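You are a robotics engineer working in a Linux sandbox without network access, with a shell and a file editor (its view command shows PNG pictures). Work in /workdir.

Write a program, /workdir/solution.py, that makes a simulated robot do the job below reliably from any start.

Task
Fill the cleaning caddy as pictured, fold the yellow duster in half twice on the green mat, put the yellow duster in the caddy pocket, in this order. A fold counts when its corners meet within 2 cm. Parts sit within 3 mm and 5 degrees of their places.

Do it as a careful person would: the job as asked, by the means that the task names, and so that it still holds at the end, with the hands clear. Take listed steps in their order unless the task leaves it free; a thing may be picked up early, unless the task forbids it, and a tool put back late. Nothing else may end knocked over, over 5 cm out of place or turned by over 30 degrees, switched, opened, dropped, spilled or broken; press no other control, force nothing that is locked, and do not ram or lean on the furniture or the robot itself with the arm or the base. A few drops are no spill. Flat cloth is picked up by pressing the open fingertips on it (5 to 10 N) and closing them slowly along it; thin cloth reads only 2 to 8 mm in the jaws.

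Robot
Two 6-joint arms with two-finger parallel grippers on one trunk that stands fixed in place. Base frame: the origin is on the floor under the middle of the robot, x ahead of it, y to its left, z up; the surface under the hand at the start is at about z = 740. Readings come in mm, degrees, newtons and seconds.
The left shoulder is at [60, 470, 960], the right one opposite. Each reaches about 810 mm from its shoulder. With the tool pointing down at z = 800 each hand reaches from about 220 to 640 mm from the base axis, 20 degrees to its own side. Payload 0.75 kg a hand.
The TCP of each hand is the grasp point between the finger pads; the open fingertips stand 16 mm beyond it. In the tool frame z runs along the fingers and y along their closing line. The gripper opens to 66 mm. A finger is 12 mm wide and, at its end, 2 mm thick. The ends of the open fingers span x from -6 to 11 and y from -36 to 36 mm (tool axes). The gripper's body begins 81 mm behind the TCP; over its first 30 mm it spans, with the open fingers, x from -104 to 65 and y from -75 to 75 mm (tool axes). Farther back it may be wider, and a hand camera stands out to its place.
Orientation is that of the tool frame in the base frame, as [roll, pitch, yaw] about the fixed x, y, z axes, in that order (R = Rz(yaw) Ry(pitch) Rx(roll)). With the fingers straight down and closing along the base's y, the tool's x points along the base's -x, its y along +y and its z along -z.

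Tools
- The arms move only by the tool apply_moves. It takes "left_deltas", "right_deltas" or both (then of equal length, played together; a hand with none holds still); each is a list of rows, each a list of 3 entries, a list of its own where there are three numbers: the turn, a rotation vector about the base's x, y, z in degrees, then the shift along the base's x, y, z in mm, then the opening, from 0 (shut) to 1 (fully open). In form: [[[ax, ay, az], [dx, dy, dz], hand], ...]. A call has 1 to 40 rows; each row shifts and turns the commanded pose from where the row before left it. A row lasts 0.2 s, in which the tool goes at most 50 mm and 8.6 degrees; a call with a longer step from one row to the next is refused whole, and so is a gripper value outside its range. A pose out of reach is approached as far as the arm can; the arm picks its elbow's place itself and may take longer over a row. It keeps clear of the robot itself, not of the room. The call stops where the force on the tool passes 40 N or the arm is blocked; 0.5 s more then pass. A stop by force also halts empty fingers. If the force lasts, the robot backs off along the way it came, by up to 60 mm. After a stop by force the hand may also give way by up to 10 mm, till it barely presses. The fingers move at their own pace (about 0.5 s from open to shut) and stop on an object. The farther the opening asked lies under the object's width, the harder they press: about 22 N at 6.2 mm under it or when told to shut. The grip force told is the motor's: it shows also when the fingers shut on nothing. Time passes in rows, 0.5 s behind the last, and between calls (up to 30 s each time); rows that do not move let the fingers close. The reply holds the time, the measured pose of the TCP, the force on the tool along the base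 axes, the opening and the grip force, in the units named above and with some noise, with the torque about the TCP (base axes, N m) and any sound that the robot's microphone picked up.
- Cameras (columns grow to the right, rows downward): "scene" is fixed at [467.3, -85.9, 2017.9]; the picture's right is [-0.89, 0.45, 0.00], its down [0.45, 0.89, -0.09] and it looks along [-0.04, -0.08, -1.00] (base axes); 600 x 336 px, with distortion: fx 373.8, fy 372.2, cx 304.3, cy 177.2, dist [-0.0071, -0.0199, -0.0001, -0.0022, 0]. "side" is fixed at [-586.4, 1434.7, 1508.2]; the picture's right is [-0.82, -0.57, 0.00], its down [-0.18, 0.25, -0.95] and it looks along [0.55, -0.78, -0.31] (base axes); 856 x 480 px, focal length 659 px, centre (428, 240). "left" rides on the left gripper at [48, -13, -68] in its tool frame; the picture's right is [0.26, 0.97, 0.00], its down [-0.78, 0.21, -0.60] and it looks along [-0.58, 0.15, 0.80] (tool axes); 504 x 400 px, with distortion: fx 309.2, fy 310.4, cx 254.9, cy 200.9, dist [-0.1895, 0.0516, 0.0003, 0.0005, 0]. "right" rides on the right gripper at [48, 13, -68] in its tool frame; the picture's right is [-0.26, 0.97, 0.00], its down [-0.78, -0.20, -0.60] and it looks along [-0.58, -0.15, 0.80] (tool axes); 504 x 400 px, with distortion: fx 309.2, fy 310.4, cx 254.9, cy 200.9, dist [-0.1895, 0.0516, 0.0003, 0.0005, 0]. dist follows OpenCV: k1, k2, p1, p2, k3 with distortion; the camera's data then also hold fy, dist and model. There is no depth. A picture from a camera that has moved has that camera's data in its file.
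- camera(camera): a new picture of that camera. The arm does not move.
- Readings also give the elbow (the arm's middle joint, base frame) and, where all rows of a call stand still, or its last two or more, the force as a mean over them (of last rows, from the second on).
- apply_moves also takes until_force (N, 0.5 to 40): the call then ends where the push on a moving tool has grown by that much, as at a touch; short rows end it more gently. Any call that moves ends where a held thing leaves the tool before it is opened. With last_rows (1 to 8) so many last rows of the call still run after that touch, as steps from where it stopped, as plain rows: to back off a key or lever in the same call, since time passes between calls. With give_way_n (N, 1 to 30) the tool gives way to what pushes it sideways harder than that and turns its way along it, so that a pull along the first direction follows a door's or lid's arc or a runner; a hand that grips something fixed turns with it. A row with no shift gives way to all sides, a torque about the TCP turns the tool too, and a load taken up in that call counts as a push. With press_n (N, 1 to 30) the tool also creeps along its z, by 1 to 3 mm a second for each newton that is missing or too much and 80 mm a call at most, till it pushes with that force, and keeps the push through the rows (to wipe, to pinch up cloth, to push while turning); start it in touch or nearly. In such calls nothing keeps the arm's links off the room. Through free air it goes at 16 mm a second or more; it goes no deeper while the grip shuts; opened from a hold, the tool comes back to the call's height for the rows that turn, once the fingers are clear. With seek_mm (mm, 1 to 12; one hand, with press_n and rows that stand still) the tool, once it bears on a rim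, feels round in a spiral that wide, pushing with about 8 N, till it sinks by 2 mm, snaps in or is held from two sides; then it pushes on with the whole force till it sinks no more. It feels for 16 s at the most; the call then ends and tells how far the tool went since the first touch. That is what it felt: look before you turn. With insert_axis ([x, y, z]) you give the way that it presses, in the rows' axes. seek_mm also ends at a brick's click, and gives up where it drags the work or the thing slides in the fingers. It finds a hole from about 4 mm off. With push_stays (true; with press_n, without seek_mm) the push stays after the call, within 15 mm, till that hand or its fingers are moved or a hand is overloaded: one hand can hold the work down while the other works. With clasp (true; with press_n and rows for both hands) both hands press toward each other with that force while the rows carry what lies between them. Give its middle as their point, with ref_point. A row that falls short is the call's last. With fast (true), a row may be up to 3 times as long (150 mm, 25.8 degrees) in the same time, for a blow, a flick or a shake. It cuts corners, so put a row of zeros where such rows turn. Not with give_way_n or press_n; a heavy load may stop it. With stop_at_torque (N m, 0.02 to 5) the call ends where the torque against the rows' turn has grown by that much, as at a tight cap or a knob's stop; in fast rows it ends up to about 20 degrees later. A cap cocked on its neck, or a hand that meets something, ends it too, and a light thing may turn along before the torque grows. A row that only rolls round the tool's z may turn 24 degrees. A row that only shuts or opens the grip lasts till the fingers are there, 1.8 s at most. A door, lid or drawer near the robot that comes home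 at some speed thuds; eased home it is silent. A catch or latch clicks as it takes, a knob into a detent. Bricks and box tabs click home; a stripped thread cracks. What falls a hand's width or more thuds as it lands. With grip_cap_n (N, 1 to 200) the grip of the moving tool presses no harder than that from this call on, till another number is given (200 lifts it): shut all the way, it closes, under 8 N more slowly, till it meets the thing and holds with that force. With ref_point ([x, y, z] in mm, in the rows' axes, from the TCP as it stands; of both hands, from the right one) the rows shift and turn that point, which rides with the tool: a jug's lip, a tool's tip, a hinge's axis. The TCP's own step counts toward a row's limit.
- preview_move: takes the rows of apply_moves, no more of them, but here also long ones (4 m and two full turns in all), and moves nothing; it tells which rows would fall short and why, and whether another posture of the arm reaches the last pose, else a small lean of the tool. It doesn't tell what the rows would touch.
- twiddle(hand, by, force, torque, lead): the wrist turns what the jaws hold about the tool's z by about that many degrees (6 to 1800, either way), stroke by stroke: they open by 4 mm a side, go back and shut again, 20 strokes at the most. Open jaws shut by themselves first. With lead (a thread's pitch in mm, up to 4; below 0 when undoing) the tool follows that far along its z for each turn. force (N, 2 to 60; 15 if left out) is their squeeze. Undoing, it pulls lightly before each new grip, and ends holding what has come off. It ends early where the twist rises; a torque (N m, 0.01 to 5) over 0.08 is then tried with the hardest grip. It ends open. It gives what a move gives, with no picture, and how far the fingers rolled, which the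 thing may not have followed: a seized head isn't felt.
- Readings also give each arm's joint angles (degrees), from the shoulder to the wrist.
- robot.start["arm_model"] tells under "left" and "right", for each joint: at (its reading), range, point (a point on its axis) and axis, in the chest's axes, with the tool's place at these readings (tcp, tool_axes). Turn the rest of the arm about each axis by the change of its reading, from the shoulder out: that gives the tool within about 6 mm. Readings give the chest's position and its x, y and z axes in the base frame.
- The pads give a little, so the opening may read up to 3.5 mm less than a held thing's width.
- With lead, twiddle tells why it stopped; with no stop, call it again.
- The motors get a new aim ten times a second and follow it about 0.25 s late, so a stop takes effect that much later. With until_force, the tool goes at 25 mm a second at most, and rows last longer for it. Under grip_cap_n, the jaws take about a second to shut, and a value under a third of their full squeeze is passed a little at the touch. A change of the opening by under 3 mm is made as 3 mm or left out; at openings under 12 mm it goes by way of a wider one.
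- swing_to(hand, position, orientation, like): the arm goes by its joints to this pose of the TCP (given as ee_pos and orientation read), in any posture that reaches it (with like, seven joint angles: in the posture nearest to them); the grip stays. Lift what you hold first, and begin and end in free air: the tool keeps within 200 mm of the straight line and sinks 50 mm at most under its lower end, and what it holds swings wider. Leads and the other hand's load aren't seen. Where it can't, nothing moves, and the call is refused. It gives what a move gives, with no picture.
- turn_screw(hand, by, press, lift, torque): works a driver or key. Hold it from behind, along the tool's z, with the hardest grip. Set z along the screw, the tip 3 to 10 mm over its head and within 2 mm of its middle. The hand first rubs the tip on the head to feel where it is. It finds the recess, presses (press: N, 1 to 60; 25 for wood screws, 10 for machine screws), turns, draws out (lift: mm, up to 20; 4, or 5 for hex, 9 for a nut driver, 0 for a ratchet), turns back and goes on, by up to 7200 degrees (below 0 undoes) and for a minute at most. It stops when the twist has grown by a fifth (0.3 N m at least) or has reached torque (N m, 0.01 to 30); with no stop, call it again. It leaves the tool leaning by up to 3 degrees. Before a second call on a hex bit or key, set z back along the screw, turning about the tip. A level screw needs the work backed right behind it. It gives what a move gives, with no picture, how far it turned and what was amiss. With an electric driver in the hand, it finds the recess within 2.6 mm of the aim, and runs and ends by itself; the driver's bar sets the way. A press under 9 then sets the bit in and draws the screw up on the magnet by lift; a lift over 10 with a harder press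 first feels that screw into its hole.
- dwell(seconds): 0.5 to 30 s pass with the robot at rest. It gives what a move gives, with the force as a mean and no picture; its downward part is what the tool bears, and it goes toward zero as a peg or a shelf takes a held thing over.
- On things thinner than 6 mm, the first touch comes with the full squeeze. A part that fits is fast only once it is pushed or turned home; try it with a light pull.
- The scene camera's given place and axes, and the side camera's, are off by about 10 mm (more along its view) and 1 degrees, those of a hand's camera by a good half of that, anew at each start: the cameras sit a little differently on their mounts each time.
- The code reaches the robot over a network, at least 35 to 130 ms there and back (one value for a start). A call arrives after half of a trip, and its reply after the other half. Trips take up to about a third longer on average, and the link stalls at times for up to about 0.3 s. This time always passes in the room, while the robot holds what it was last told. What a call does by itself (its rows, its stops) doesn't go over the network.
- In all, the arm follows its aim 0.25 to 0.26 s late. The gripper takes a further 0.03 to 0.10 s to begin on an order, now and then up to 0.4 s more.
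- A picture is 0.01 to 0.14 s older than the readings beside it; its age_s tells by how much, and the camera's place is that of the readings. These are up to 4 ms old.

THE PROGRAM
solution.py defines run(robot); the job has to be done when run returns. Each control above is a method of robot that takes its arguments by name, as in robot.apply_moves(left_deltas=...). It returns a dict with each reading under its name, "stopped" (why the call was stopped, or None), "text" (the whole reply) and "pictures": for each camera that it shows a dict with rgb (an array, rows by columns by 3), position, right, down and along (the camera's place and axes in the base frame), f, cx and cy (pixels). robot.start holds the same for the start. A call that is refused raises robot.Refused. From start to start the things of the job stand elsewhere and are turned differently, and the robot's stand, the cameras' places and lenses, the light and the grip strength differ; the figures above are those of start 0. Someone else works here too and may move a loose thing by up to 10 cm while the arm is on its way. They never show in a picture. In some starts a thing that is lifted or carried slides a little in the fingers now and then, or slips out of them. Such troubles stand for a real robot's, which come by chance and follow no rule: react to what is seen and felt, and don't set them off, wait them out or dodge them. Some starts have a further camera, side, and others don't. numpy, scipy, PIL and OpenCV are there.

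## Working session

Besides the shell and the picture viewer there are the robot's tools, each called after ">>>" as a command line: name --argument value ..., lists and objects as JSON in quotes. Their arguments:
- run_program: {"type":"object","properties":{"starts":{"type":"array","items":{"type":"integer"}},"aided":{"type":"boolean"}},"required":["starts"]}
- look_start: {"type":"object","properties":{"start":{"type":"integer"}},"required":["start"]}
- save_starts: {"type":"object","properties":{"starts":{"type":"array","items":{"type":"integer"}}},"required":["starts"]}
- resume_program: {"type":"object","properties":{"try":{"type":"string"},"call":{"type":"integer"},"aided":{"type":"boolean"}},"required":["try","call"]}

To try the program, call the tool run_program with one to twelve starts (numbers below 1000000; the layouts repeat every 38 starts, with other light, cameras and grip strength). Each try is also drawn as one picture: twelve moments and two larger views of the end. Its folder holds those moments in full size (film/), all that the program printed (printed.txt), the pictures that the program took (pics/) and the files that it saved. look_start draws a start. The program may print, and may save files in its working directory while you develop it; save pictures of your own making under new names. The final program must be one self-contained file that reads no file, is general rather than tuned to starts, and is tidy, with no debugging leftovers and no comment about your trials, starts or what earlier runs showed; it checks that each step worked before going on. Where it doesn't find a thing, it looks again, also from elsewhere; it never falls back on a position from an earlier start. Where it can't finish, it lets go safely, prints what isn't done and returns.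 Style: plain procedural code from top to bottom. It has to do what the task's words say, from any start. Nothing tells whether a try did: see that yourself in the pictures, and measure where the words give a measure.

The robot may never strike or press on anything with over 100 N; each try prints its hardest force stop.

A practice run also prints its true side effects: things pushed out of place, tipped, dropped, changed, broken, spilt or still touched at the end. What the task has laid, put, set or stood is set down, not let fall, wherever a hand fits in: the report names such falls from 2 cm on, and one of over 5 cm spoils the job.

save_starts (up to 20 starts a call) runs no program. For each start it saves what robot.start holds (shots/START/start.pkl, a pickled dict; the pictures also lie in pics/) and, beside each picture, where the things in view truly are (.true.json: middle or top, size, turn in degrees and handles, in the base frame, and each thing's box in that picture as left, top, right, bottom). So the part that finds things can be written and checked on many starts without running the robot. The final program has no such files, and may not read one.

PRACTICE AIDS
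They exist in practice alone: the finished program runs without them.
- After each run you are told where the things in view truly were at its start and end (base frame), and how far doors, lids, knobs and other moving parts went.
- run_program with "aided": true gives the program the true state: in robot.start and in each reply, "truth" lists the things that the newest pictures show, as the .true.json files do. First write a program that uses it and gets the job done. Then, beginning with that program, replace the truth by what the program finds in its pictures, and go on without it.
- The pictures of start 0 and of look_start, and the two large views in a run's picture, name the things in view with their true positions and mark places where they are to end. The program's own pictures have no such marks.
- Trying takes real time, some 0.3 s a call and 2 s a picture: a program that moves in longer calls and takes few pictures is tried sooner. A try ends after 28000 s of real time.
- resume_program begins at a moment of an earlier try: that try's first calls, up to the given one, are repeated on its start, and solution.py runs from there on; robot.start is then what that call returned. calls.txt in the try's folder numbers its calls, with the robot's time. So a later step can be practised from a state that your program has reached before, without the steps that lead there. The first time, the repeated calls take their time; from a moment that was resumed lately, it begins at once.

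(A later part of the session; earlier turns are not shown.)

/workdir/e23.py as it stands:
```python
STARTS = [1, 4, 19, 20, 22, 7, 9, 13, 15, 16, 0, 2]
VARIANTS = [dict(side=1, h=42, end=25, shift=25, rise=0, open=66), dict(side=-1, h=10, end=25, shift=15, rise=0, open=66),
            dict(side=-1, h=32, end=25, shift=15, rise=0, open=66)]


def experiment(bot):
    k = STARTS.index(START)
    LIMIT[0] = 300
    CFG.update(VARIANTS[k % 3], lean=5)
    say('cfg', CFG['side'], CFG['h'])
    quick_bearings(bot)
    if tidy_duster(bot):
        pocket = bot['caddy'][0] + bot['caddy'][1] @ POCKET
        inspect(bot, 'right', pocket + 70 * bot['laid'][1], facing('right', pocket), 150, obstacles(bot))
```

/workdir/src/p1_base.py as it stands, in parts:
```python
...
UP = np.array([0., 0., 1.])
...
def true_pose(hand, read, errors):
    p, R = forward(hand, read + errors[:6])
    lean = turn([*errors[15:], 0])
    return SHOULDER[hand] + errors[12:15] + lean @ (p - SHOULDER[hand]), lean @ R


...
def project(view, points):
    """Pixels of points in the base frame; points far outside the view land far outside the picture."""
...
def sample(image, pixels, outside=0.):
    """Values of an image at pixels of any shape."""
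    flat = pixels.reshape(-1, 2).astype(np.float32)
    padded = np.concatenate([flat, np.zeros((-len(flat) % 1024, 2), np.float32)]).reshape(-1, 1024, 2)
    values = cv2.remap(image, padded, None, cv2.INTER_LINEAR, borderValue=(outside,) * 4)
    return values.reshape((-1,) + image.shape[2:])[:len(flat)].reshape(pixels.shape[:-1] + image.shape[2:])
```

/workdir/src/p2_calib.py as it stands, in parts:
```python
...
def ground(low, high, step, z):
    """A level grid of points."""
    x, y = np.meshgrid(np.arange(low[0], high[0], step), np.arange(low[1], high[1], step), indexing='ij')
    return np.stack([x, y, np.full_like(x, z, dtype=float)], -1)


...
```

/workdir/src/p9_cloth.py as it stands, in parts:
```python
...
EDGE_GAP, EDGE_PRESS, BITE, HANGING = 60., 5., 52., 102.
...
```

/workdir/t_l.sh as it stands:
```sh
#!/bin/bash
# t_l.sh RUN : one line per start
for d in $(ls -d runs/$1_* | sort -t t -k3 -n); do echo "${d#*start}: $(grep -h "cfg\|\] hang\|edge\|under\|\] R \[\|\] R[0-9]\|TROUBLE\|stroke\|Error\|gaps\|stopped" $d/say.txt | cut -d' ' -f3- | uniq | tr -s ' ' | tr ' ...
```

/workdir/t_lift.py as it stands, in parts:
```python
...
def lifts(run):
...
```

View /tmp/v.png

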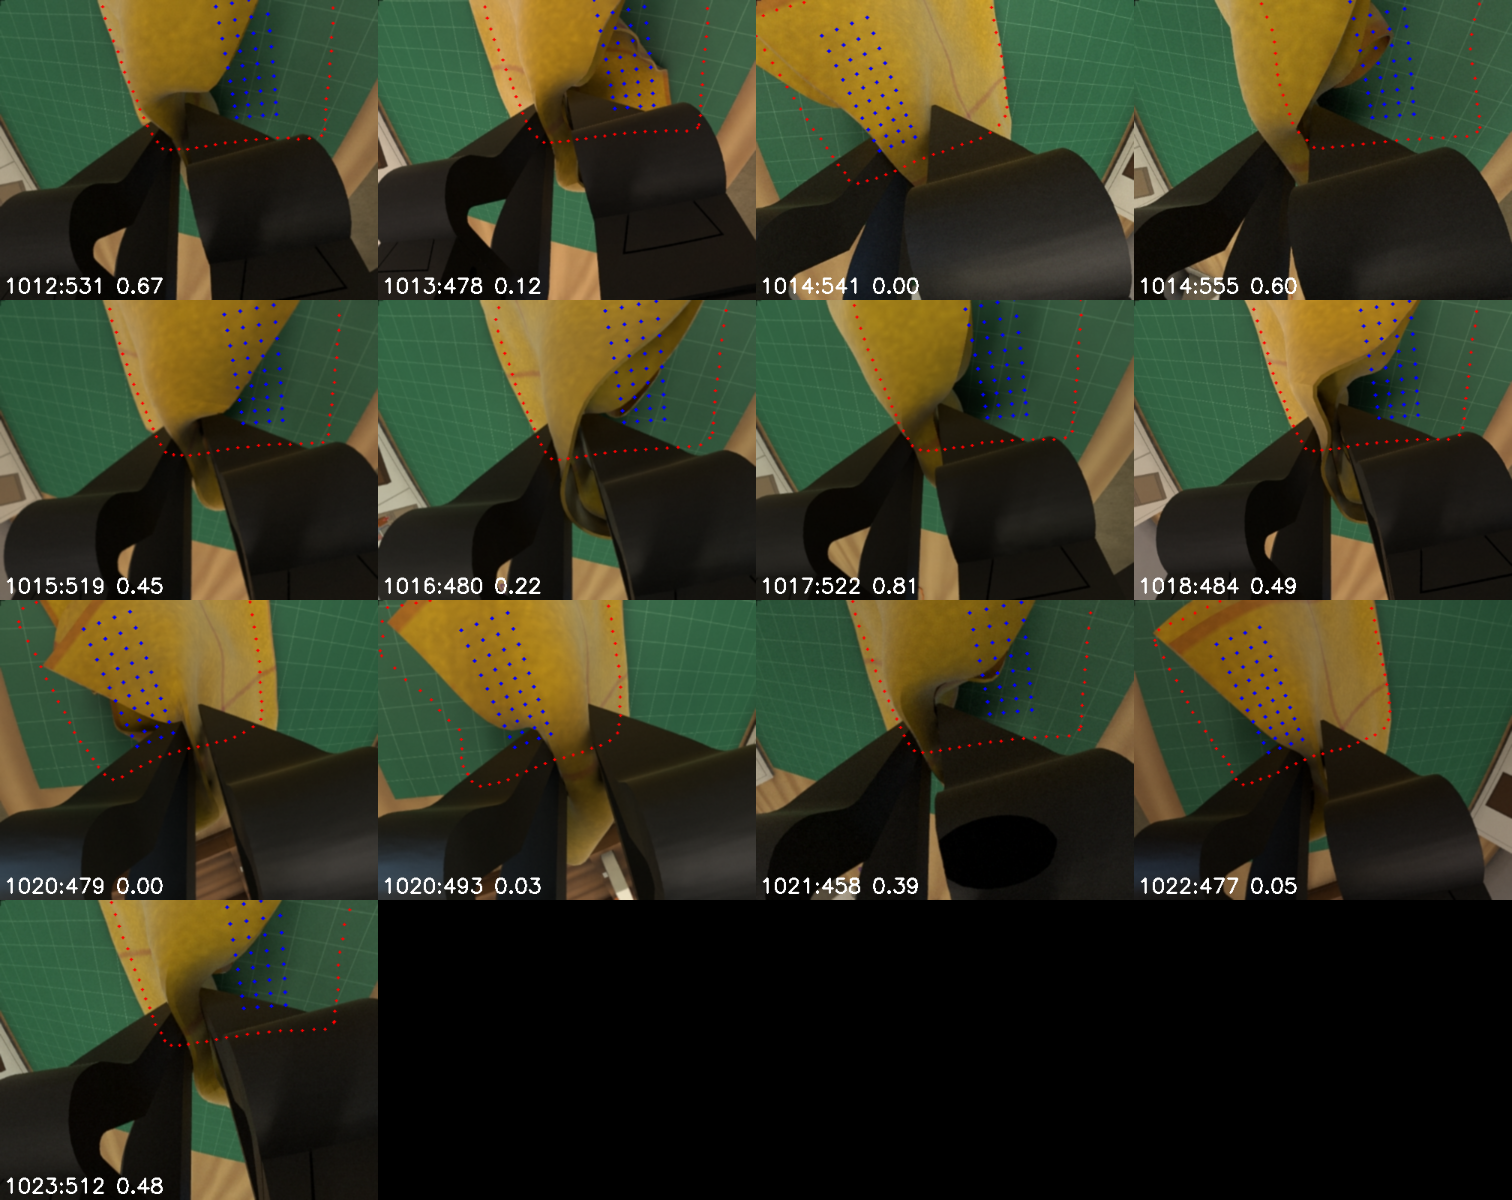

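```bash
cd /workdir; ls -d runs/05[3-9]_* runs/06[0-2]_* | sed 's/runs.//;s/_start/:/' | tr '\n' ' '; echo; grep -c under runs/05[3-9]*/say.txt runs/06[0-2]*/say.txt | awk -F'[/_:]' '{a[$2]+=$NF} END{for(k in a) print k,a[k]}' | sort | tr '\n' ';'; echo; for r in 060 061 062; do ./t_l.sh $r; done | cut -c1-220; cat e43.py
```

```text
053:0 053:1 053:154 053:155 053:162 053:168 053:170 053:175 053:19 053:22 053:7 053:9 054:9 055:22 056:0 056:1 056:154 056:155 056:162 056:170 056:175 056:19 056:22 056:3 056:7 056:9 057:1 057:154 057:155 057:162 057:170 057:175 057:19 057:2 057:22 057:3 057:7 057:9 058:1 058:154 058:155 058:162 058:168 058:170 058:175 058:19 058:2 058:22 058:7 058:9 059:1 059:154 059:155 059:162 059:168 059:170 059:175 059:19 059:2 059:22 059:7 059:9 060:1 060:154 060:155 060:162 060:168 060:170 060:175 060:19 060:2 060:22 060:7 060:9 061:1 061:154 061:155 061:162 061:168 061:170 061:175 061:19 061:2 061:22 061:7 061:9 062:0 062:11 062:16 062:162 062:168 062:170 062:175 062:2 062:22 062:3 062:5 062:9 
053 12;056 11;057 15;058 19;059 13;060 17;061 12;062 17;
9: cfg 0;gaps 3.5 2.2;R1 [ 6 -6] [-4 -5];edge -1.5;gaps 3.8 1.9;R [ 6 11 4] [-6 -2 -4] z749 max 12;gaps 6.1;under 0.30 [ 63. 104. 85. 70.];hang [-8. 10. -5. -7.] 3.5;R3 [ 6 18 18] [-4 -2 -5] z753 max 20
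168: cfg 0;gaps 3.4 2.2;R1 [ 6 -2] [-6 -2];edge 2.5;gaps 3.1 2.0;R [ 7 12 8] [-6 1 -5] z750 max 13;gaps 7.0;under 0.14 [68. 98. 87. 81.];hang [-24. 3. -8. -10.] 3.4;R3 [ 1 20 25] [ -3 -2 -13] z749 max 28;R [ 1 20 25] [ -
170: cfg 0;gaps 2.2 3.2;R1 [ 3 -5] [-5 -4];edge 1.5;gaps 4.7 4.4;R [ 9 12 5] [-9 -5 -8] z749 max 13;gaps 6.8;under 0.00 [ 1. 91. 85. 65.];TROUBLE the duster's lowest layer was not caught;R [2 9 7] [-60 -19 -17] z751 max 
19: cfg 1;gaps 3.6 2.2;R1 [ 9 -2] [-3 -1];edge -2.5;pinch stopped stopped in row 12 (right hand): the held thing left the tool; the commanded pose is now the measured one;gaps 3.5 1.8;R [ 5 11 1] [-10 -4 1] z749 max 13;g
155: cfg 1;gaps 2.3 2.3;R1 [ 3 -3] [-2 -3];edge -1.5;gaps 6.6 2.0;R [6 9 3] [-5 -2 -2] z749 max 10;gaps 2.6;under 0.03 [ 1. 87. 77. 2.];TROUBLE the duster's lowest layer was not caught;R [ 8 22 20] [ -6 -13 -13] z747 max
175: cfg 1;gaps 3.6 2.3;R1 [ 2 -3] [-4 -3];edge 3.0;gaps 3.6 2.0;R [3 9 1] [ 0 -2 -5] z749 max 10;gaps 6.9;under 0.00 [ 1. 108. 78. 3.];TROUBLE the duster's lowest layer was not caught;R [ 4 12 10] [-4 -8 -8] z749 max 14
2: cfg 2;gaps 2.2 2.2;R1 [ 3 -2] [-5 -2];edge 3.5;gaps 5.1 2.0;R [ 8 11 6] [ -4 -6 -10] z749 max 13;gaps 7.0;under 0.34 [58. 89. 88. 75.];hang [-34. 16. 3. -19.] 3.5;R3 [11 23 20] [ -9 -16 -18] z752 max 28
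22: cfg 2;gaps 2.4 2.2;R1 [ 3 -3] [-2 -3];edge 0.0;gaps 6.6 4.6;R [ 7 11 4] [-6 -2 -3] z749 max 11;gaps 8.3;under 0.00 [ 1. 93. 78. 46.];TROUBLE the duster's lowest layer was not caught;R [-5 11 6] [-65 -37 -14] z760 max
162: cfg 2;gaps 4.8 2.2;R1 [ 3 -3] [-7 -3];edge 1.5;gaps 3.0 1.8;R [ 8 13 7] [-6 0 -4] z750 max 13;gaps 7.2;under 0.00 [ 1. 98. 91. 56.];TROUBLE the duster's lowest layer was not caught;R [11 13 8] [-33 -22 -23] z746 max
1: cfg 3;gaps 3.1 2.2;R1 [12 0] [-4 0];edge -3.0;gaps 3.9 2.0;R [ 8 13 6] [-10 -6 -8] z749 max 14;pinch stopped stopped in row 10 (right hand): the force on the tool passed its limit at 40 N (the readings are from after 
7: cfg 3;gaps 3.7 4.0;R1 [ 2 -3] [-7 -3];edge 3.0;gaps 5.5 4.8;R [ 5 10 4] [-3 -2 -7] z749 max 10;pinch stopped stopped in row 10 (right hand): the force on the tool passed its limit at 40 N (the readings are from after 
154: cfg 3;gaps 2.0 5.1;R1 [ 4 -2] [-6 -3];edge 2.0;gaps 3.1 2.0;R [ 7 10 4] [-7 1 -4] z749 max 10;gaps 8.6;under 0.00 [ 1. 71. 67. 34.];TROUBLE the duster's lowest layer was not caught;R [-4 7 -2] [-45 -8 -6] z749 max 4
2: cfg 0;gaps 2.2 2.2;R1 [ 3 -2] [-6 -2];edge 3.5;gaps 3.1 4.0;R [ 6 10 5] [ -1 -3 -13] z749 max 15;pinch stopped stopped in row 5 (right hand): the held thing left the tool; the commanded pose is now the measured one;ga
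9: cfg 0;gaps 4.2 2.2;R1 [ 2 -3] [-7 -4];edge 3.0;gaps 3.2 1.9;R [ 9 11 5] [-3 -3 -7] z750 max 12;pinch stopped stopped in row 5 (right hand): the held thing left the tool; the commanded pose is now the measured one;gaps
22: cfg 0;gaps 5.1 2.2;R1 [ 5 -3] [-6 -3];edge 1.5;gaps 3.4 1.9;R [3 9 2] [-3 -1 -3] z749 max 9;gaps 5.0;under 0.19 [71. 83. 77. 75.];hang [-5. 12. 3. 5.] 4.5;R3 [ 7 14 10] [-5 -1 -7] z754 max 14;
162: cfg 0;gaps 4.4 2.2;R1 [ 3 -2] [-6 -2];edge 1.0;gaps 2.8 4.2;R [4 9 4] [-3 2 -4] z749 max 10;gaps 4.8;under 0.39 [ 78. 101. 83. 81.];hang [10. 22. 15. 12.] 4.6;R3 [ 7 11 7] [ -5 -1 -11] z754 max 15;
168: cfg 0;gaps 4.2 2.2;R1 [ 4 -2] [-6 -1];edge 3.0;gaps 6.2 2.0;R [ 8 13 8] [-6 -3 -6] z749 max 13;gaps 7.6;under 0.00 [ 1. 92. 69. 59.];TROUBLE the duster's lowest layer was not caught;
170: cfg 0;gaps 2.3 2.2;R1 [ 3 -4] [-5 -3];edge 2.0;gaps 2.6 3.6;R [ 9 9 13] [ -4 0 -15] z749 max 21;gaps 4.2;under 0.18 [ 72. 103. 78. 79.];hang [-15. 12. 1. -8.] 4.1;R3 [18 32 34] [39 37 23] z756 max 50;
1: cfg 1;gaps 2.5 2.8;R1 [ 4 -4] [-2 -3];edge 0.0;gaps 3.4 2.8;R [ 4 6 -1] [-2 3 1] z749 max 9;pinch stopped stopped in row 5 (right hand): the held thing left the tool; the commanded pose is now the measured one;gaps 6.
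7: cfg 1;gaps 2.2 3.7;R1 [ 4 -3] [-6 -3];edge 3.5;gaps 3.3 2.0;R [10 14 8] [-4 -3 -7] z750 max 14;pinch stopped stopped in row 5 (right hand): the held thing left the tool; the commanded pose is now the measured one;gaps
19: cfg 1;gaps 2.2 2.2;R1 [ 3 -2] [-7 -3];edge 3.5;gaps 5.6 1.9;R [ 8 12 5] [-4 -2 -5] z749 max 13;pinch stopped stopped in row 5 (right hand): the held thing left the tool; the commanded pose is now the measured one;gap
154: cfg 1;gaps 2.2 2.2;R1 [ 2 -2] [-7 -2];edge 2.5;gaps 2.9 2.0;R [ 8 10 5] [-3 3 0] z749 max 10;gaps 6.6;under 0.09 [83. 96. 95. 92.];hang [ 8. 22. 22. 19.] 6.4;R3 [7 9 5] [4 8 5] z753 max 12;
155: cfg 1;gaps 5.0 4.0;R1 [ 4 -3] [-2 -3];edge -1.5;gaps 6.3 2.0;R [ 8 11 4] [-8 -7 -7] z749 max 13;gaps 10.6;under 0.08 [ 84. 100. 96. 92.];hang [12. 35. 30. 23.] 10.2;R3 [ 8 12 7] [-3 -3 -6] z754 max 12;
175: cfg 1;gaps 3.6 3.0;R1 [ 6 -3] [ 0 -2];edge -2.0;gaps 6.3 2.3;R [4 9 1] [-3 -2 -2] z749 max 10;gaps 8.2;under 0.21 [ 79. 100. 96. 85.];hang [-135. 27. 16. 4.] 7.9;R3 [-24 -1 9] [12 11 6] z749 max 34;
9: cfg 0;gaps 4.2 3.5;R1 [ 4 -3] [-6 -2];edge 1.0;gaps 3.5 1.9;R [ 8 13 6] [-5 -3 -5] z749 max 13;gaps 4.2;under 0.45 [ 88. 124. 124. 115.];hang [ 4. 38. 35. 26.] 3.8;R3 [14 16 14] [-3 -3 -8] z753 max 17
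22: cfg 0;gaps 3.4 2.2;R1 [ 2 -3] [-7 -3];edge 2.5;gaps 3.2 1.9;R [ 8 12 7] [-4 1 -5] z749 max 13;gaps 4.5;under 0.29 [ 81. 122. 86. 86.];hang [11. 49. 11. 12.] 4.3;R3 [33 38 36] [-36 -27 -38] z750 max 52
162: cfg 0;gaps 2.4 2.2;R1 [ 2 -3] [-7 -2];edge 2.0;gaps 3.0 1.8;R [ 5 10 2] [-4 1 -3] z749 max 11;gaps 8.0;under 0.42 [77. 96. 87. 83.];hang [-143. 23. 5. -14.] 7.4;R3 [28 5 25] [-56 -20 -29] z747 max 63
168: cfg 0;gaps 3.4 2.2;R1 [8 0] [-5 -1];edge 3.0;gaps 3.1 2.0;R [ 6 11 8] [-1 5 -2] z749 max 12;gaps 7.6;under 0.00 [ 1. 111. 66. 62.];TROUBLE the duster's lowest layer was not caught;R [ 8 13 8] [-4 -4 -5] z749 max 14;
170: cfg 0;gaps 3.3 4.4;R1 [ 3 -4] [-6 -4];edge 3.0;gaps 3.1 3.6;R [ 7 11 6] [-6 -1 -6] z750 max 11;gaps 3.9;under 0.65 [67. 76. 70. 72.];hang [-2. 9. 1. 1.] 3.9;R3 [10 13 7] [-8 -3 -4] z753 max 14
175: cfg 0;gaps 3.3 3.0;R1 [ 4 -4] [-1 -4];edge 0.0;gaps 3.6 2.0;R [ 4 10 2] [-7 -1 -3] z749 max 10;gaps 7.3;under 0.51 [51. 95. 65. 64.];hang [-17. 21. -11. -7.] 6.9;R3 [ 9 15 12] [-13 -5 -11] z752 max 17
0: cfg 1;gaps 4.9 2.3;R1 [ 21 -20] [-3 -3];edge -1.0;gaps 6.1 1.9;R [ 5 10 4] [-9 -5 -6] z753 max 14;gaps 6.1;under 0.33 [ 72. 114. 110. 101.];hang [ 3. 42. 39. 28.] 4.6;R3 [ 6 10 7] [-5 0 0] z757 max 13
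2: cfg 1;gaps 2.0 2.2;R1 [ 3 -3] [-6 -2];edge 3.5;gaps 4.4 2.0;R [10 13 5] [-8 -5 -8] z749 max 14;gaps 4.4;under 0.44 [66. 94. 86. 85.];hang [-3. 18. 11. 10.] 4.2;R3 [12 16 12] [-3 -4 -5] z754 max 16
3: cfg 1;gaps 4.3 3.1;R1 [ 3 -3] [-7 -3];edge 5.0;gaps 3.1 1.9;R [ 7 10 8] [-1 3 -7] z749 max 12;gaps 4.3;under 0.27 [ 90. 116. 104. 99.];hang [16. 41. 32. 25.] 4.1;R3 [ 7 11 8] [ 0 1 -5] z754 max 12
5: cfg 1;gaps 2.2 2.2;R1 [ 4 -3] [-2 -2];edge 3.0;gaps 5.3 1.9;R [ 7 11 4] [-7 0 -2] z749 max 11;gaps 6.5;under 0.03 [68. 79. 75. 74.];TROUBLE the duster's lowest layer was not caught;R [ 6 5 -6] [-15 -4 0] z746 max 20;p
11: cfg 1;gaps 2.0 2.0;R1 [ 6 -4] [ 1 -5];edge -5.0;gaps 5.8 2.0;R [ 7 12 4] [-9 -5 -4] z749 max 14;gaps 3.4;under 0.13 [ 90. 104. 95. 93.];hang [15. 30. 20. 19.] 3.4;R3 [ 7 12 8] [-11 -6 -5] z753 max 13
16: cfg 1;gaps 2.2 2.8;R1 [ 6 -1] [-4 -2];edge 3.0;gaps 3.6 2.5;R [ 7 12 7] [-5 -3 -4] z749 max 13;gaps 7.6;under 0.00 [70. 93. 87. 82.];TROUBLE the duster's lowest layer was not caught;R [11 12 4] [ -7 -14 -13] z749 max


def experiment(bot):
    LIMIT[0] = 400
    k = STARTS.index(START) % 2
    CFG.update(press=5)
    CFG.update([dict(bite=58, gap=66, lean=3.8), dict(bite=52, gap=60, lean=4.2)][k])
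    quick_bearings(bot)
    say('cfg', k)
    persist(lambda: advance_duster(bot), lambda: free_hands(bot), 5)


STARTS = [168, 0, 162, 3, 170, 5, 175, 2, 9, 11, 22, 16]
```

```bash
cd /workdir; cat > t_lift2.py <<'EOF'
from t_lift import *
ims=[];D=[]
for run in ('060','061','062','063'):
  for o in lifts(run):
    v=o['v']; edge=o['held']+o['outward']*BITE
    R=true_pose('right',v['read'],o['bot']['right']['errors'])[1]
    side=np.cross(UP,o['outward']); side*=np.sign(side@R[:,0])
    g=ground((-70,-70),(71,15),.7,0); P=edge+g[...,0:1]*side+g[...,1:2]*o['outward']
    rgb=sample(v['rgb'],project(v,P)); 
    z=[float(x) for x in re.findall(r'-?[\d.]+',o['rest'])]
    lab='?' if not z else 'MISS' if min(z)<10 else 'ok'
    D.append((run+':'+o['name'],lab,g,rgb,R[:,1]@o['outward']))
    im=np.ascontiguousarray(np.clip(rgb[::-1,:,::-1]*1.3,0,255).astype(np.uint8))
    cv2.putText(im,o['name'].split(':')[0]+' '+lab,(2,195),0,.5,(0,0,255) if lab=='MISS' else (255,255,255),1); ims.append(np.pad(im,((1,1),(1,1),(0,0))))
pickle.dump(D,open('/tmp/D.pkl','wb'))
while len(ims)%12: ims.append(0*ims[0])
cv2.imwrite('/tmp/v.png',np.vstack([np.hstack(ims[i:i+12]) for i in range(0,len(ims),12)]))
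EOF
python3 t_lift2.py
```

```text
(no output)
```

View /tmp/v.png

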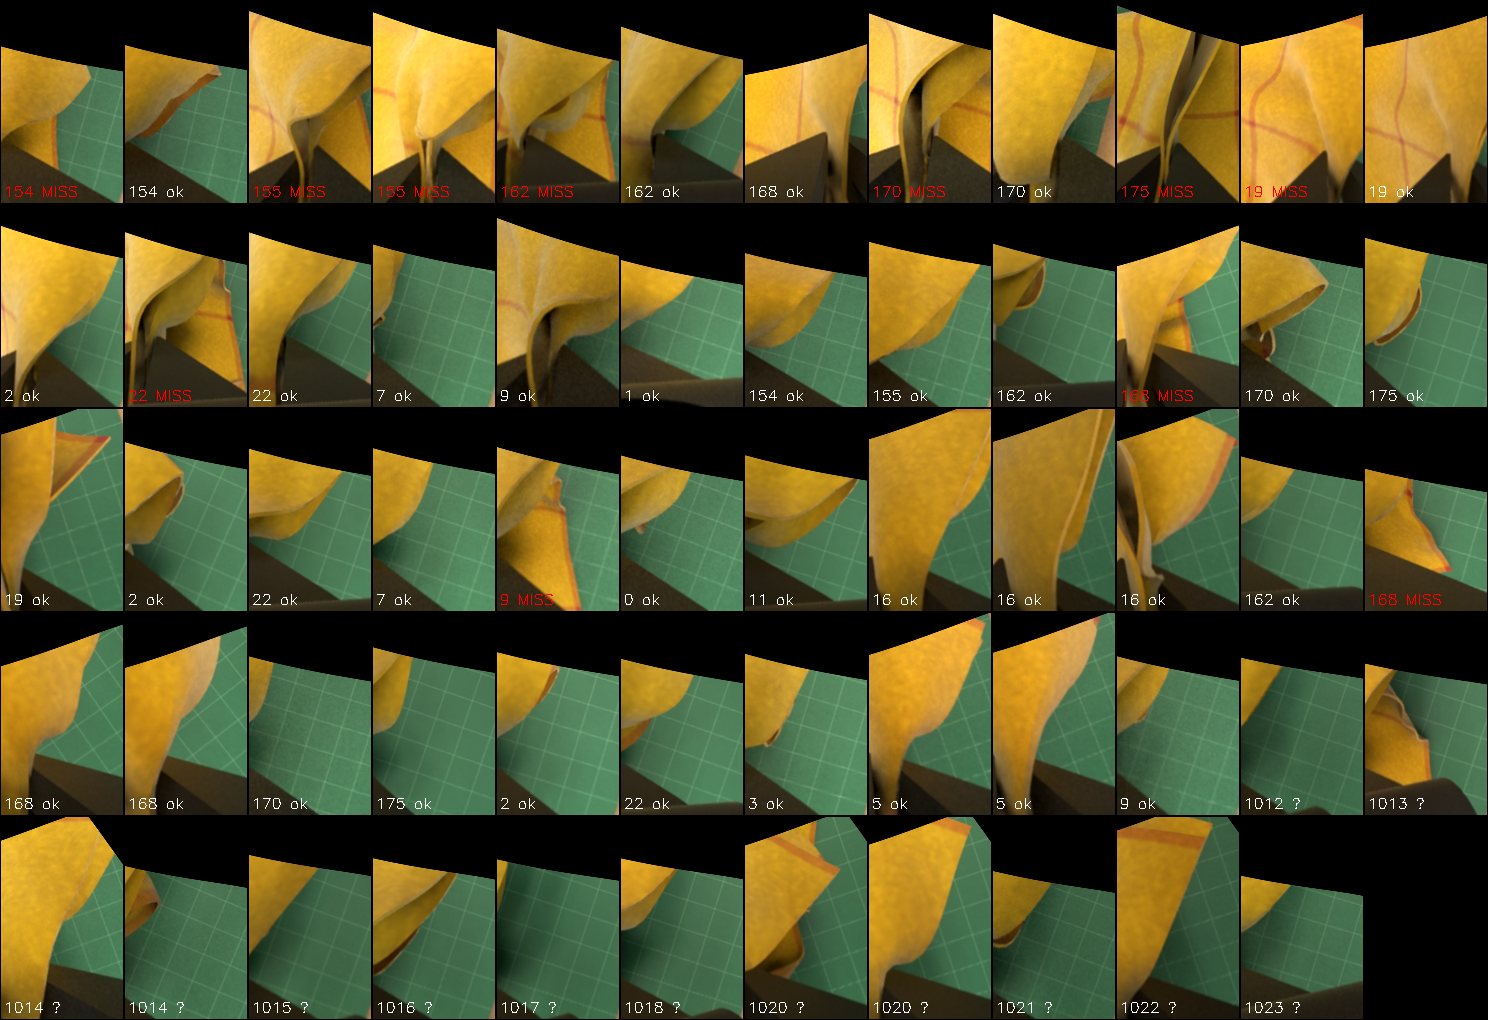

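```bash
cd /workdir; for f in runs/0[2-6]*/solution.py; do r=${f:5:3}; [ "$r" = "$last" ] && continue; last=$r; d=$(grep -A1 '^def put_in_pocket' $f | tail -1 | cut -c1-125); [ -z "$d" ] && continue; grep -q 'R3' runs/${r}_*/say.txt || continue; echo "$r $d :: $(grep -h 'R3' runs/${r}_*/say.txt | grep -o 'max [0-9]*' | cut -c5- | tr '\n' ' ')"; done
```

```text
034     """Carry the folded duster by all four corners, so that they stay together.""" :: 22 76 16 52 22 30 20 16 26 
042     """Carry the folded duster by all four corners, so that they stay together.""" :: 19 22 24 25 22 20 31 23 24 27 19 
044     """Carry the folded duster by all four corners, so that they stay together.""" :: 22 25 26 23 17 16 
045     """Carry the folded duster by all four corners, so that they stay together.""" :: 20 20 19 20 27 31 31 19 103 31 33 18 
046     """Carry the folded duster by all four corners, so that they stay together.""" :: 15 29 19 20 14 49 24 144 20 26 37 
047     """Carry the folded duster by all four corners, so that they stay together.""" :: 22 17 29 20 34 84 27 37 20 19 19 34 
048     """Carry the folded duster by all four corners, so that they stay together.""" :: 24 38 26 22 29 21 36 
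049     """Carry the folded duster by all four corners, so that they stay together.""" :: 17 16 15 21 24 18 15 25 10 23 20 
050     """Carry the folded duster by all four corners, so that they stay together.""" :: 16 22 18 15 47 23 19 19 23 48 
051     """Carry the folded duster by all four corners, so that they stay together.""" :: 15 29 29 24 23 20 25 20 24 21 24 21 
052     """Carry the folded duster by all four corners, so that they stay together.""" :: 19 17 28 24 20 26 20 19 
053     """Carry the folded duster by all four corners, so that they stay together.""" :: 22 21 20 18 15 15 21 20 
056     """Carry the folded duster by all four corners, so that they stay together.""" :: 17 24 23 16 14 18 22 25 19 22 24 
057     """Carry the folded duster by all four corners, so that they stay together.""" :: 37 11 12 121 97 
058     """Carry the folded duster by all four layers at the middle of its near edge, so that they stay together.""" :: 23 34 16 35 15 66 22 16 17 14 9 
059     """Carry the folded duster by all four layers at the middle of its near edge, so that they stay together.""" :: 17 25 15 42 21 16 10 15 16 
060     """Carry the folded duster by all four layers at the middle of its near edge, so that they stay together.""" :: 43 29 28 50 28 56 14 20 
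061     """Carry the folded duster by all four layers at the middle of its near edge, so that they stay together.""" :: 18 12 12 15 50 34 15 35 14 12 
062     """Carry the folded duster by all four layers at the middle of its near edge, so that they stay together.""" :: 13 13 14 63 14 17 16 52 12 17 
063     """Carry the folded duster by all four layers at the middle of its near edge, so that they stay together.""" :: 
```

```bash
cd /workdir; ls e*.py | tr '\n' ' '; echo; grep -l -i 'pocket' e*.py | tr '\n' ' '; echo; for f in runs/0[1-4]*/solution.py; do r=${f:5:3}; [ "$r" = "$last" ] && continue; last=$r; grep -q 'def put_in_pocket\|def to_pocket\|def stow' $f && echo "$r $(ls -d runs/${r}_* | wc -l) $(grep -A1 '^def put_in_pocket\|^def to_pocket\|^def stow' $f | tail -1 | cut -c1-150)"; done; ls *.md *.txt 2>/dev/null
```

```text
e0.py e1.py e10.py e11.py e12.py e13.py e14.py e15.py e16.py e17.py e18.py e19.py e2.py e20.py e21.py e22.py e23.py e24.py e25.py e26.py e3.py e30.py e31.py e32.py e33.py e34.py e35.py e36.py e37.py e38.py e39.py e4.py e40.py e41.py e42.py e43.py e5.py e6.py e7.py e8.py e9.py ed.py errfit.py 
e21.py e22.py e23.py e24.py e26.py e38.py e6.py e7.py e9.py 
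010 2     """Bring a part to its hole: with the right hand alone, or by way of a place that both hands reach."""
011 8     """Bring a part to its hole: with the right hand alone, or by way of a place that both hands reach."""
012 4     """Bring a part to its hole: with the right hand alone, or by way of a place that both hands reach."""
013 3     """Get a part into its hole, whatever mishaps there are on the way; tells whether that worked."""
014 1     """Get a part into its hole, whatever mishaps there are on the way; tells whether that worked."""
015 4     """Get a part into its hole, whatever mishaps there are on the way; tells whether that worked."""
016 12     """Get a part into its hole, whatever mishaps there are on the way; tells whether that worked."""
017 12     """Get a part into its hole, whatever mishaps there are on the way; tells whether that worked."""
018 12     """Get a part into its hole, whatever mishaps there are on the way; tells whether that worked."""
019 12     """Get a part into its hole, whatever mishaps there are on the way; tells whether that worked."""
020 12     """Get a part into its hole, whatever mishaps there are on the way; tells whether that worked."""
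021 12     """Get a part into its hole, whatever mishaps there are on the way; tells whether that worked."""
022 12     """Get a part into its hole, whatever mishaps there are on the way; tells whether that worked."""
023 2     """Get a part into its hole, whatever mishaps there are on the way; tells whether that worked."""
024 12     """Get a part into its hole, whatever mishaps there are on the way; tells whether that worked."""
025 1     """Get a part into its hole, whatever mishaps there are on the way; tells whether that worked."""
026 3     """Get a part into its hole, whatever mishaps there are on the way; tells whether that worked."""
027 6     """Get a part into its hole, whatever mishaps there are on the way; tells whether that worked."""
028 9     """Get a part into its hole, whatever mishaps there are on the way; tells whether that worked."""
029 1     """Get a part into its hole, whatever mishaps there are on the way; tells whether that worked."""
030 1     """Get a part into its hole, whatever mishaps there are on the way; tells whether that worked."""
031 1     """Get a part into its hole, whatever mishaps there are on the way; tells whether that worked."""
032 8     """Get a part into its hole, whatever mishaps there are on the way; tells whether that worked."""
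033 12     """Get a part into its hole, whatever mishaps there are on the way; tells whether that worked."""
034 12     """Carry the folded duster by all four corners, so that they stay together."""
035 12     """Carry the folded duster by all four corners, so that they stay together."""
036 12     """Carry the folded duster by all four corners, so that they stay together."""
037 12     """Carry the folded duster by all four corners, so that they stay together."""
038 12     """Carry the folded duster by all four corners, so that they stay together."""
039 12     """Carry the folded duster by all four corners, so that they stay together."""
040 12     """Carry the folded duster by all four corners, so that they stay together."""
041 12     """Carry the folded duster by all four corners, so that they stay together."""
042 12     """Carry the folded duster by all four corners, so that they stay together."""
043 12     """Carry the folded duster by all four corners, so that they stay together."""
044 12     """Carry the folded duster by all four corners, so that they stay together."""
045 12     """Carry the folded duster by all four corners, so that they stay together."""
046 12     """Carry the folded duster by all four corners, so that they stay together."""
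047 12     """Carry the folded duster by all four corners, so that they stay together."""
048 12     """Carry the folded duster by all four corners, so that they stay together."""
049 12     """Carry the folded duster by all four corners, so that they stay together."""
```

```bash
cd /workdir; grep -i -n 'pocket' e21.py e22.py e23.py e24.py e26.py e38.py | cut -c1-200; tail -25 e24.py; tail -12 e26.py; for r in 028 030 031 032 033; do tail -qn1 runs/${r}_*/say.txt | cut -c1-140; done
```

```text
e21.py:33:        pocket = bot['caddy'][0] + bot['caddy'][1] @ POCKET
e21.py:34:        inspect(bot, 'right', pocket + 70 * bot['laid'][1], facing('right', pocket), 150, obstacles(bot))
e22.py:5:def plan_closed(bot, held, outward, gap, pocket, headings, V):
e22.py:16:            laying = [(pocket + along * ahead + up * UP, across + swing, lean, 35) for ahead, up, lean in
e22.py:24:    raise Trouble('the pocket is out of reach')
e22.py:33:        target, headings = bot['caddy'][0] + bot['caddy'][1] @ POCKET, heading(bot['caddy'][1][:, 0]) + np.array([45, 135, 225, 315])
e23.py:13:        pocket = bot['caddy'][0] + bot['caddy'][1] @ POCKET
e23.py:14:        inspect(bot, 'right', pocket + 70 * bot['laid'][1], facing('right', pocket), 150, obstacles(bot))
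e24.py:12:    is_in_pocket(bot, see_duster(bot))
e26.py:5:def plan_edge(bot, held, outward, gap, pocket, headings, V):
e26.py:15:            laying = [(pocket + along * (end - back) + up * UP, across + swing, lean, 35) for back, up, lean in
e26.py:23:    raise Trouble('the pocket is out of reach')
e26.py:37:        target, headings = bot['caddy'][0] + bot['caddy'][1] @ POCKET, heading(bot['caddy'][1][:, 0]) + np.array([0, 90, 180, 270])
e38.py:3:def plan_pocketing(bot, held, outward, lean):
e38.py:4:    pocket, across, best = bot['caddy'][0] + bot['caddy'][1] @ POCKET, heading(outward), (np.inf, None)
e38.py:17:            laying = [(pocket + along * ahead + up * UP, across + swing, slant, 35) for ahead, up, slant in
e38.py:24:    raise DeadEnd('the pocket is out of reach')
STARTS = [0, 1, 7, 19, 22, 16, 9, 8, 20, 39, 4, 2]
VARIANTS = [dict(bite=48, lat=8), dict(bite=48, lat=2), dict(bite=54, lat=6)]


def experiment(bot):
    k = STARTS.index(START)
    LIMIT[0] = 400
    CFG.update(VARIANTS[k % 3], tries=5, lean2=(25, 42)[k % 2])
    say('cfg', *VARIANTS[k % 3].values(), CFG['lean2'])
    quick_bearings(bot)
    tidy_duster(bot)
    is_in_pocket(bot, see_duster(bot))
    say('R', corner_report(bot))
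    LIMIT[0] = 600
    V = VARIANTS[k % 4]
    say('cfg', *V.values())
    quick_bearings(bot)
    TAG[0] = 'yellow duster 1'
    fold_once(bot, see_duster(bot))
    TAG[0] = 'yellow duster 2'
    fold_again(bot, see_duster(bot))
    TAG[0] = 'yellow duster 3'
    for real in (0, 1):
        duster = see_duster(bot)
        by_edge(bot, duster, real, V)
[33 147s] seen [330. -13.] [432. -99.] [517. -22.] [423.  77.]
[33 146s] seen [328. -15.] [ 419. -107.] [520. -39.] [429.  68.]
[39 155s] seen [427.  83.] [336. -10.] [ 420. -108.] [521.  -9.]
[33 149s] seen [416.  79.] [326. -14.] [ 435. -109.] [515. -27.]
[31 145s] seen [326. -15.] [ 419. -111.] [511. -18.] [420.  80.]
[33 154s] seen [421.  75.] [328. -16.] [ 438. -112.] [518. -18.]
[31 149s] seen [330. -17.] [ 419. -108.] [516. -25.] [425.  75.]
[37 165s] seen [416.  76.] [332. -16.] [ 431. -102.] [513.  -4.]
[36 148s] seen [420.  76.] [329. -18.] [419. -98.] [510. -10.]
[56 314s] V low [127 113 124 125] [  3  -1 -13  -1] 16 [30, 27]
[54 316s] V low [124 112 126 126] [ 10  -4 -18  -8] 28 [30, 27]
[38 144s] in [-52. -79.   2.]
[41 150s] in [-110.   -9.    8.]
[41 159s] in [-117.  -15.    8.]
[38 144s] in [-75. -58.   3.]

[49 159s] in [-107.  -19.   -2.]
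[43 146s] in [-115.   -8.    8.]

[46 171s] in [96.  2.  2.]
[41 159s] in [92. -1.  3.]
[44 163s] in [ 71. -10.   3.]
[48 176s] in [ 55. -15.   4.]
[42 165s] in [ 43. -48.   9.]
[46 164s] in [96. -2.  6.]
[45 160s] in [97. -1.  4.]
[41 157s] in [ 93. -13.   4.]
[39 166s] in [96. -1.  9.]
[47 178s] in [ 78. -23.   8.]
[53 166s] in [ 86. -19.   2.]
[47 168s] in [90. -3.  7.]
```

```bash
cd /workdir; sed -n 1,62p e26.py; for f in runs/0[34]*/solution.py; do r=${f:5:3}; [ "$r" = "$last" ] && continue; last=$r; if grep -q 'def by_edge\|def plan_closed' $f; then echo "== $r"; for d in runs/${r}_*; do grep -h 'cfg\|max' $d/say.txt | sed 's/^\[[^]]*\] //' | tr '\n' ';' | cut -c1-230; echo; done; fi; done
```

```text
STARTS = [1, 4, 19, 20, 22, 7, 9, 13, 15, 16, 0, 2]
VARIANTS = [dict(bite=16, out=12, mode=1), dict(bite=26, out=12, mode=1), dict(bite=38, out=10, mode=1), dict(bite=20, out=20, mode=0)]


def plan_edge(bot, held, outward, gap, pocket, headings, V):
    across, best = heading(outward), (np.inf, None)
    L = 141 - V['bite'] / 2
    lifted = held - outward * 60 + (L + 35) * UP
    lifting = [(held + outward * gap / 2, across, 0, 0), (held - outward * 15 + 60 * UP, across, 0, 30), (lifted, across, 0, 30)]
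    end = 72 - V['bite'] / 2
    for askew in (0, -8, 8):
        for towards in headings:
            towards = towards + askew
            swing, along = wrap(towards - across), rot_z(towards)[:, 0]
            laying = [(pocket + along * (end - back) + up * UP, across + swing, lean, 35) for back, up, lean in
                      ((L + 22, L + 60, 10), (L + 22, L + 12, 15), (L + 12, L - 12, 15), (.8 * L, .76 * L, 15), (.37 * L, .43 * L, 20), (12, 16, 25), (0, 13, 25))]
            carrying = [(over_parts(bot, lifted + (laying[0][0] - lifted) * share), across + swing * share, 0, 35)
                        for share in (.2, .4, .6, .8)]
            cost, plan = plan_stations(bot, {'right': lifting + carrying + laying}, gap)
            best = min(best, (cost + abs(swing) / 90, plan), key=lambda option: option[0])
        if best[1]:
            return best[1]
    raise Trouble('the pocket is out of reach')


def edge_report(bot, outward):
    T = true_corners(bot)
    D = (T[[0, 3, 2]] - T[1]) @ rot_z(heading(outward))
    return '%s %s z%.0f max %.0f' % (D[:, 0].round().astype(int), D[:, 1].round().astype(int), T[:, 2].max(), max(norm(a - b) for a in T for b in T))


def by_edge(bot, duster, real, V):
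    outward = duster['away']
    say('E', edge_report(bot, outward))
    held, gap = at_height(edge_point(duster['outline'], duster['corners'][2:].mean(0), -outward, V['bite']), MAT_TOP + 3), V['bite'] + V['out']
    if real:
        target, headings = bot['caddy'][0] + bot['caddy'][1] @ POCKET, heading(bot['caddy'][1][:, 0]) + np.array([0, 90, 180, 270])
    else:
        target, headings = at_height(duster['corners'].mean(0), MAT_TOP), [15]
    plan = plan_edge(bot, held, outward, gap, target, headings, V)
    say('plan3', plan['right'][-1, 3:].round())
    pinch(bot, plan, gap, np.r_[-outward * gap / 2 * V['mode'], 0, 0, 0, 0])
    lead(bot, plan, slice(8), 10)
    T = true_corners(bot)
    say('hang', ((T[[0, 3, 2, 1]] - tip_of(bot, 'right')) @ rot_z(plan['right'][7, 3])).round().astype(int).tolist(), bot['right']['gap'])
    look(bot, 'scene')
    lead(bot, plan, slice(7, None), 7)
    release(bot, ['right'], rot_z(plan['right'][-1, 3])[:, 0])
    inspect(bot, 'right', target, facing('right', target), 230, obstacles(bot))
    say('E', edge_report(bot, rot_z(plan['right'][-1, 3])[:, 0]))
    say('at', ((true_corners(bot).mean(0) - target) @ rot_z(plan['right'][-1, 3])).round())


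def experiment(bot):
    k = STARTS.index(START)
    LIMIT[0] = 600
    V = VARIANTS[k % 4]
    say('cfg', *V.values())
    quick_bearings(bot)
    TAG[0] = 'yellow duster 1'
    fold_once(bot, see_duster(bot))
    TAG[0] = 'yellow duster 2'
== 037
cfg 58 8 -150;R [ 4 -3  6] [-8  5  3] z749 max 15;R [22 16 17] [-34 -18  -4] z752 max 41;R [32 19 14] [-49 -18   6] z752 max 59;R [33 26 16] [-43  -9  20] z756 max 65;

cfg 46 10 -118;R [ 1 -6  4] [-15   6   3] z748 max 22;R [11  8  7] [-42 -22  22] z749 max 64;R [14 14  4] [-32 -19  32] z750 max 65;R [13 21  1] [-59 -50  37] z773 max 99;

cfg 36 10 -150;R [-1 -4  5] [-8  6  4] z749 max 14;R [0 2 6] [-28 -10  -1] z748 max 28;R [ 9 12  8] [-57 -37  -4] z748 max 57;R [-3 18  4] [-73 -48  -2] z750 max 74;

cfg 46 10 -118;R [-1 -5  2] [-7  5  7] z749 max 15;R [-3 -6 -4] [-8  4  9] z750 max 17;R [8 4 0] [-21  -4  11] z750 max 34;R [12  9  3] [-31  -9  10] z756 max 42;

cfg 46 10 -150;R [-12 -21   0] [-6 16  3] z746 max 26;R [ -8 -14   1] [-12   5   4] z748 max 18;R [ 1 -8  2] [-38  -8   8] z747 max 45;R [ 8 -5  6] [-48 -21   1] z750 max 49;

cfg 58 8 -150;R [-1 -6  2] [-11   5   4] z749 max 16;R [5 4 2] [-24  -5  11] z749 max 35;R [11  7  7] [-44 -15   4] z750 max 48;R [16 10  7] [-50 -19   7] z754 max 58;

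cfg 36 10 -150;R [-2 -6  3] [-7  3  4] z749 max 12;R [ 3 -3  4] [-5  8 10] z750 max 16;R [6 1 3] [-24  -8   4] z750 max 29;R [9 3 5] [-39 -11   9] z755 max 48;

cfg 36 10 -150;R [ 0 -4  4] [-3  8  5] z749 max 12;R [ 3 -4  1] [-16  15   9] z749 max 31;R [6 4 3] [-38  -8   3] z748 max 42;R [14 12  8] [-52 -12   0] z753 max 54;

cfg 46 10 -118;R [ -9 -18   1] [ 1 14  8] z747 max 23;R [ -6 -17  -1] [-32  -4   2] z748 max 34;R [ -3 -16  -1] [-22  19  17] z749 max 43;R [ -4 -15   0] [-22  17   8] z753 max 41;

cfg 46 10 -150;R [-3 -6  5] [-7  4  4] z749 max 13;R [ 6 -1  3] [-3  6  8] z750 max 12;R [13  8  4] [-22  -9   6] z750 max 29;R [17 20  6] [-73 -57  -2] z763 max 76;

cfg 46 10 -150;R [-12 -17   2] [-8 16  4] z746 max 24;R [ -8 -12   3] [-38 -14   4] z745 max 43;R [ -4 -11   2] [-39 -10   8] z745 max 48;R [ 2 -9  3] [-42  -4  10] z750 max 51;

cfg 58 8 -150;R [-1 -4  5] [-7  8  5] z749 max 16;R [15  6  9] [-12  14  20] z750 max 32;R [22 10  7] [-24   3  16] z750 max 42;R [30 13  6] [-29  -1  17] z754 max 52;

== 043
cfg 38 10 1;E [ 7  1 -4] [ 8 -3  2] z749 max 13;E [ 5 10 -1] [ 40 -51 -61] z747 max 101;E [-6 24 17] [ 40 -46 -59] z747 max 101;E [-11  10 -51] [ 38 -36 -99] z751 max 142;

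cfg 16 12 1;E [ 6  0 -5] [ 6 -9  0] z749 max 16;E [ 5 57 16] [  6 -55 -37] z746 max 80;E [ 4 66 22] [  7 -44 -34] z746 max 80;E [11 43  9] [ 28 -25 -33] z750 max 61;

cfg 20 20 0;E [ 7  1 -3] [  2 -10   0] z749 max 13;E [  7 -11 -13] [19 -4 -6] z750 max 32;E [  8 -12 -13] [19 -4 -6] z750 max 32;E [  3 -13 -13] [38 14  8] z754 max 39;

cfg 16 12 1;E [ 5  0 -6] [ 3 -3  0] z749 max 12;E [20 96 34] [70 -1 11] z756 max 104;E [-4 91 29] [73 31 22] z756 max 104;E [18 58 13] [ 77 -53 -27] z748 max 136;

cfg 26 12 1;E [ 7  0 -8] [ 7 -4  2] z749 max 16;E [ -9 -10 -13] [ 5 -4 -1] z750 max 13;E [ -9 -10 -13] [ 5 -4 -1] z750 max 13;E [-13 -14 -13] [5 2 0] z761 max 20;

cfg 38 10 1;E [ 6 -1 -5] [ 4 -9 -4] z749 max 15;E [  2  -3 -10] [ -4 -23 -12] z749 max 24;E [  1  -8 -13] [ -4 -22  -9] z749 max 24;E [  6 -13 -16] [  3 -28 -13] z751 max 37;

cfg 20 20 0;E [ 5 -1 -9] [ 7 -5  1] z749 max 16;E [12 58  2] [ 37 -53 -28] z746 max 101;E [-3 74 12] [ 39 -27 -26] z746 max 101;E [11 61 23] [ 22 -53 -44] z753 max 90;

cfg 20 20 0;E [ 7  2 -6] [ 3 -7 -1] z749 max 14;E [14 60 41] [ 41 -48 -31] z752 max 100;E [ 0 72 49] [ 43 -26 -15] z752 max 100;E [ 6 63 -5] [ 39 -46  -5] z757 max 102;

cfg 16 12 1;E [11  1 -4] [12 -4  1] z749 max 19;E [16 62 20] [ 56 -19  -8] z758 max 88;E [-1 65 21] [58  0 -1] z758 max 88;E [ 15  45 -63] [ 80 -33 -81] z752 max 179;

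cfg 26 12 1;E [ 3 -3 -8] [  1 -14  -4] z749 max 16;E [ 7 60  4] [ 11 -78 -32] z747 max 103;E [ 6 66  6] [ 11 -73 -32] z747 max 103;E [  5  69 -70] [ 12 -39 -20] z748 max 140;

cfg 26 12 1;E [ 7  0 -4] [ 2 -9  1] z749 max 12;E [ 6 77  6] [ 15 -64 -16] z754 max 106;E [ 9 63  3] [ 13 -78 -17] z754 max 106;E [-12  42 -86] [ 15 -66 -12] z748 max 139;

cfg 38 10 1;E [ 8 -3 -6] [14  2  1] z749 max 19;E [-11 -15 -14] [ 7 -4 -8] z750 max 17;E [-10 -15 -15] [ 7 -4 -7] z750 max 17;E [-14 -15 -16] [ 9  2 -8] z754 max 18;
```

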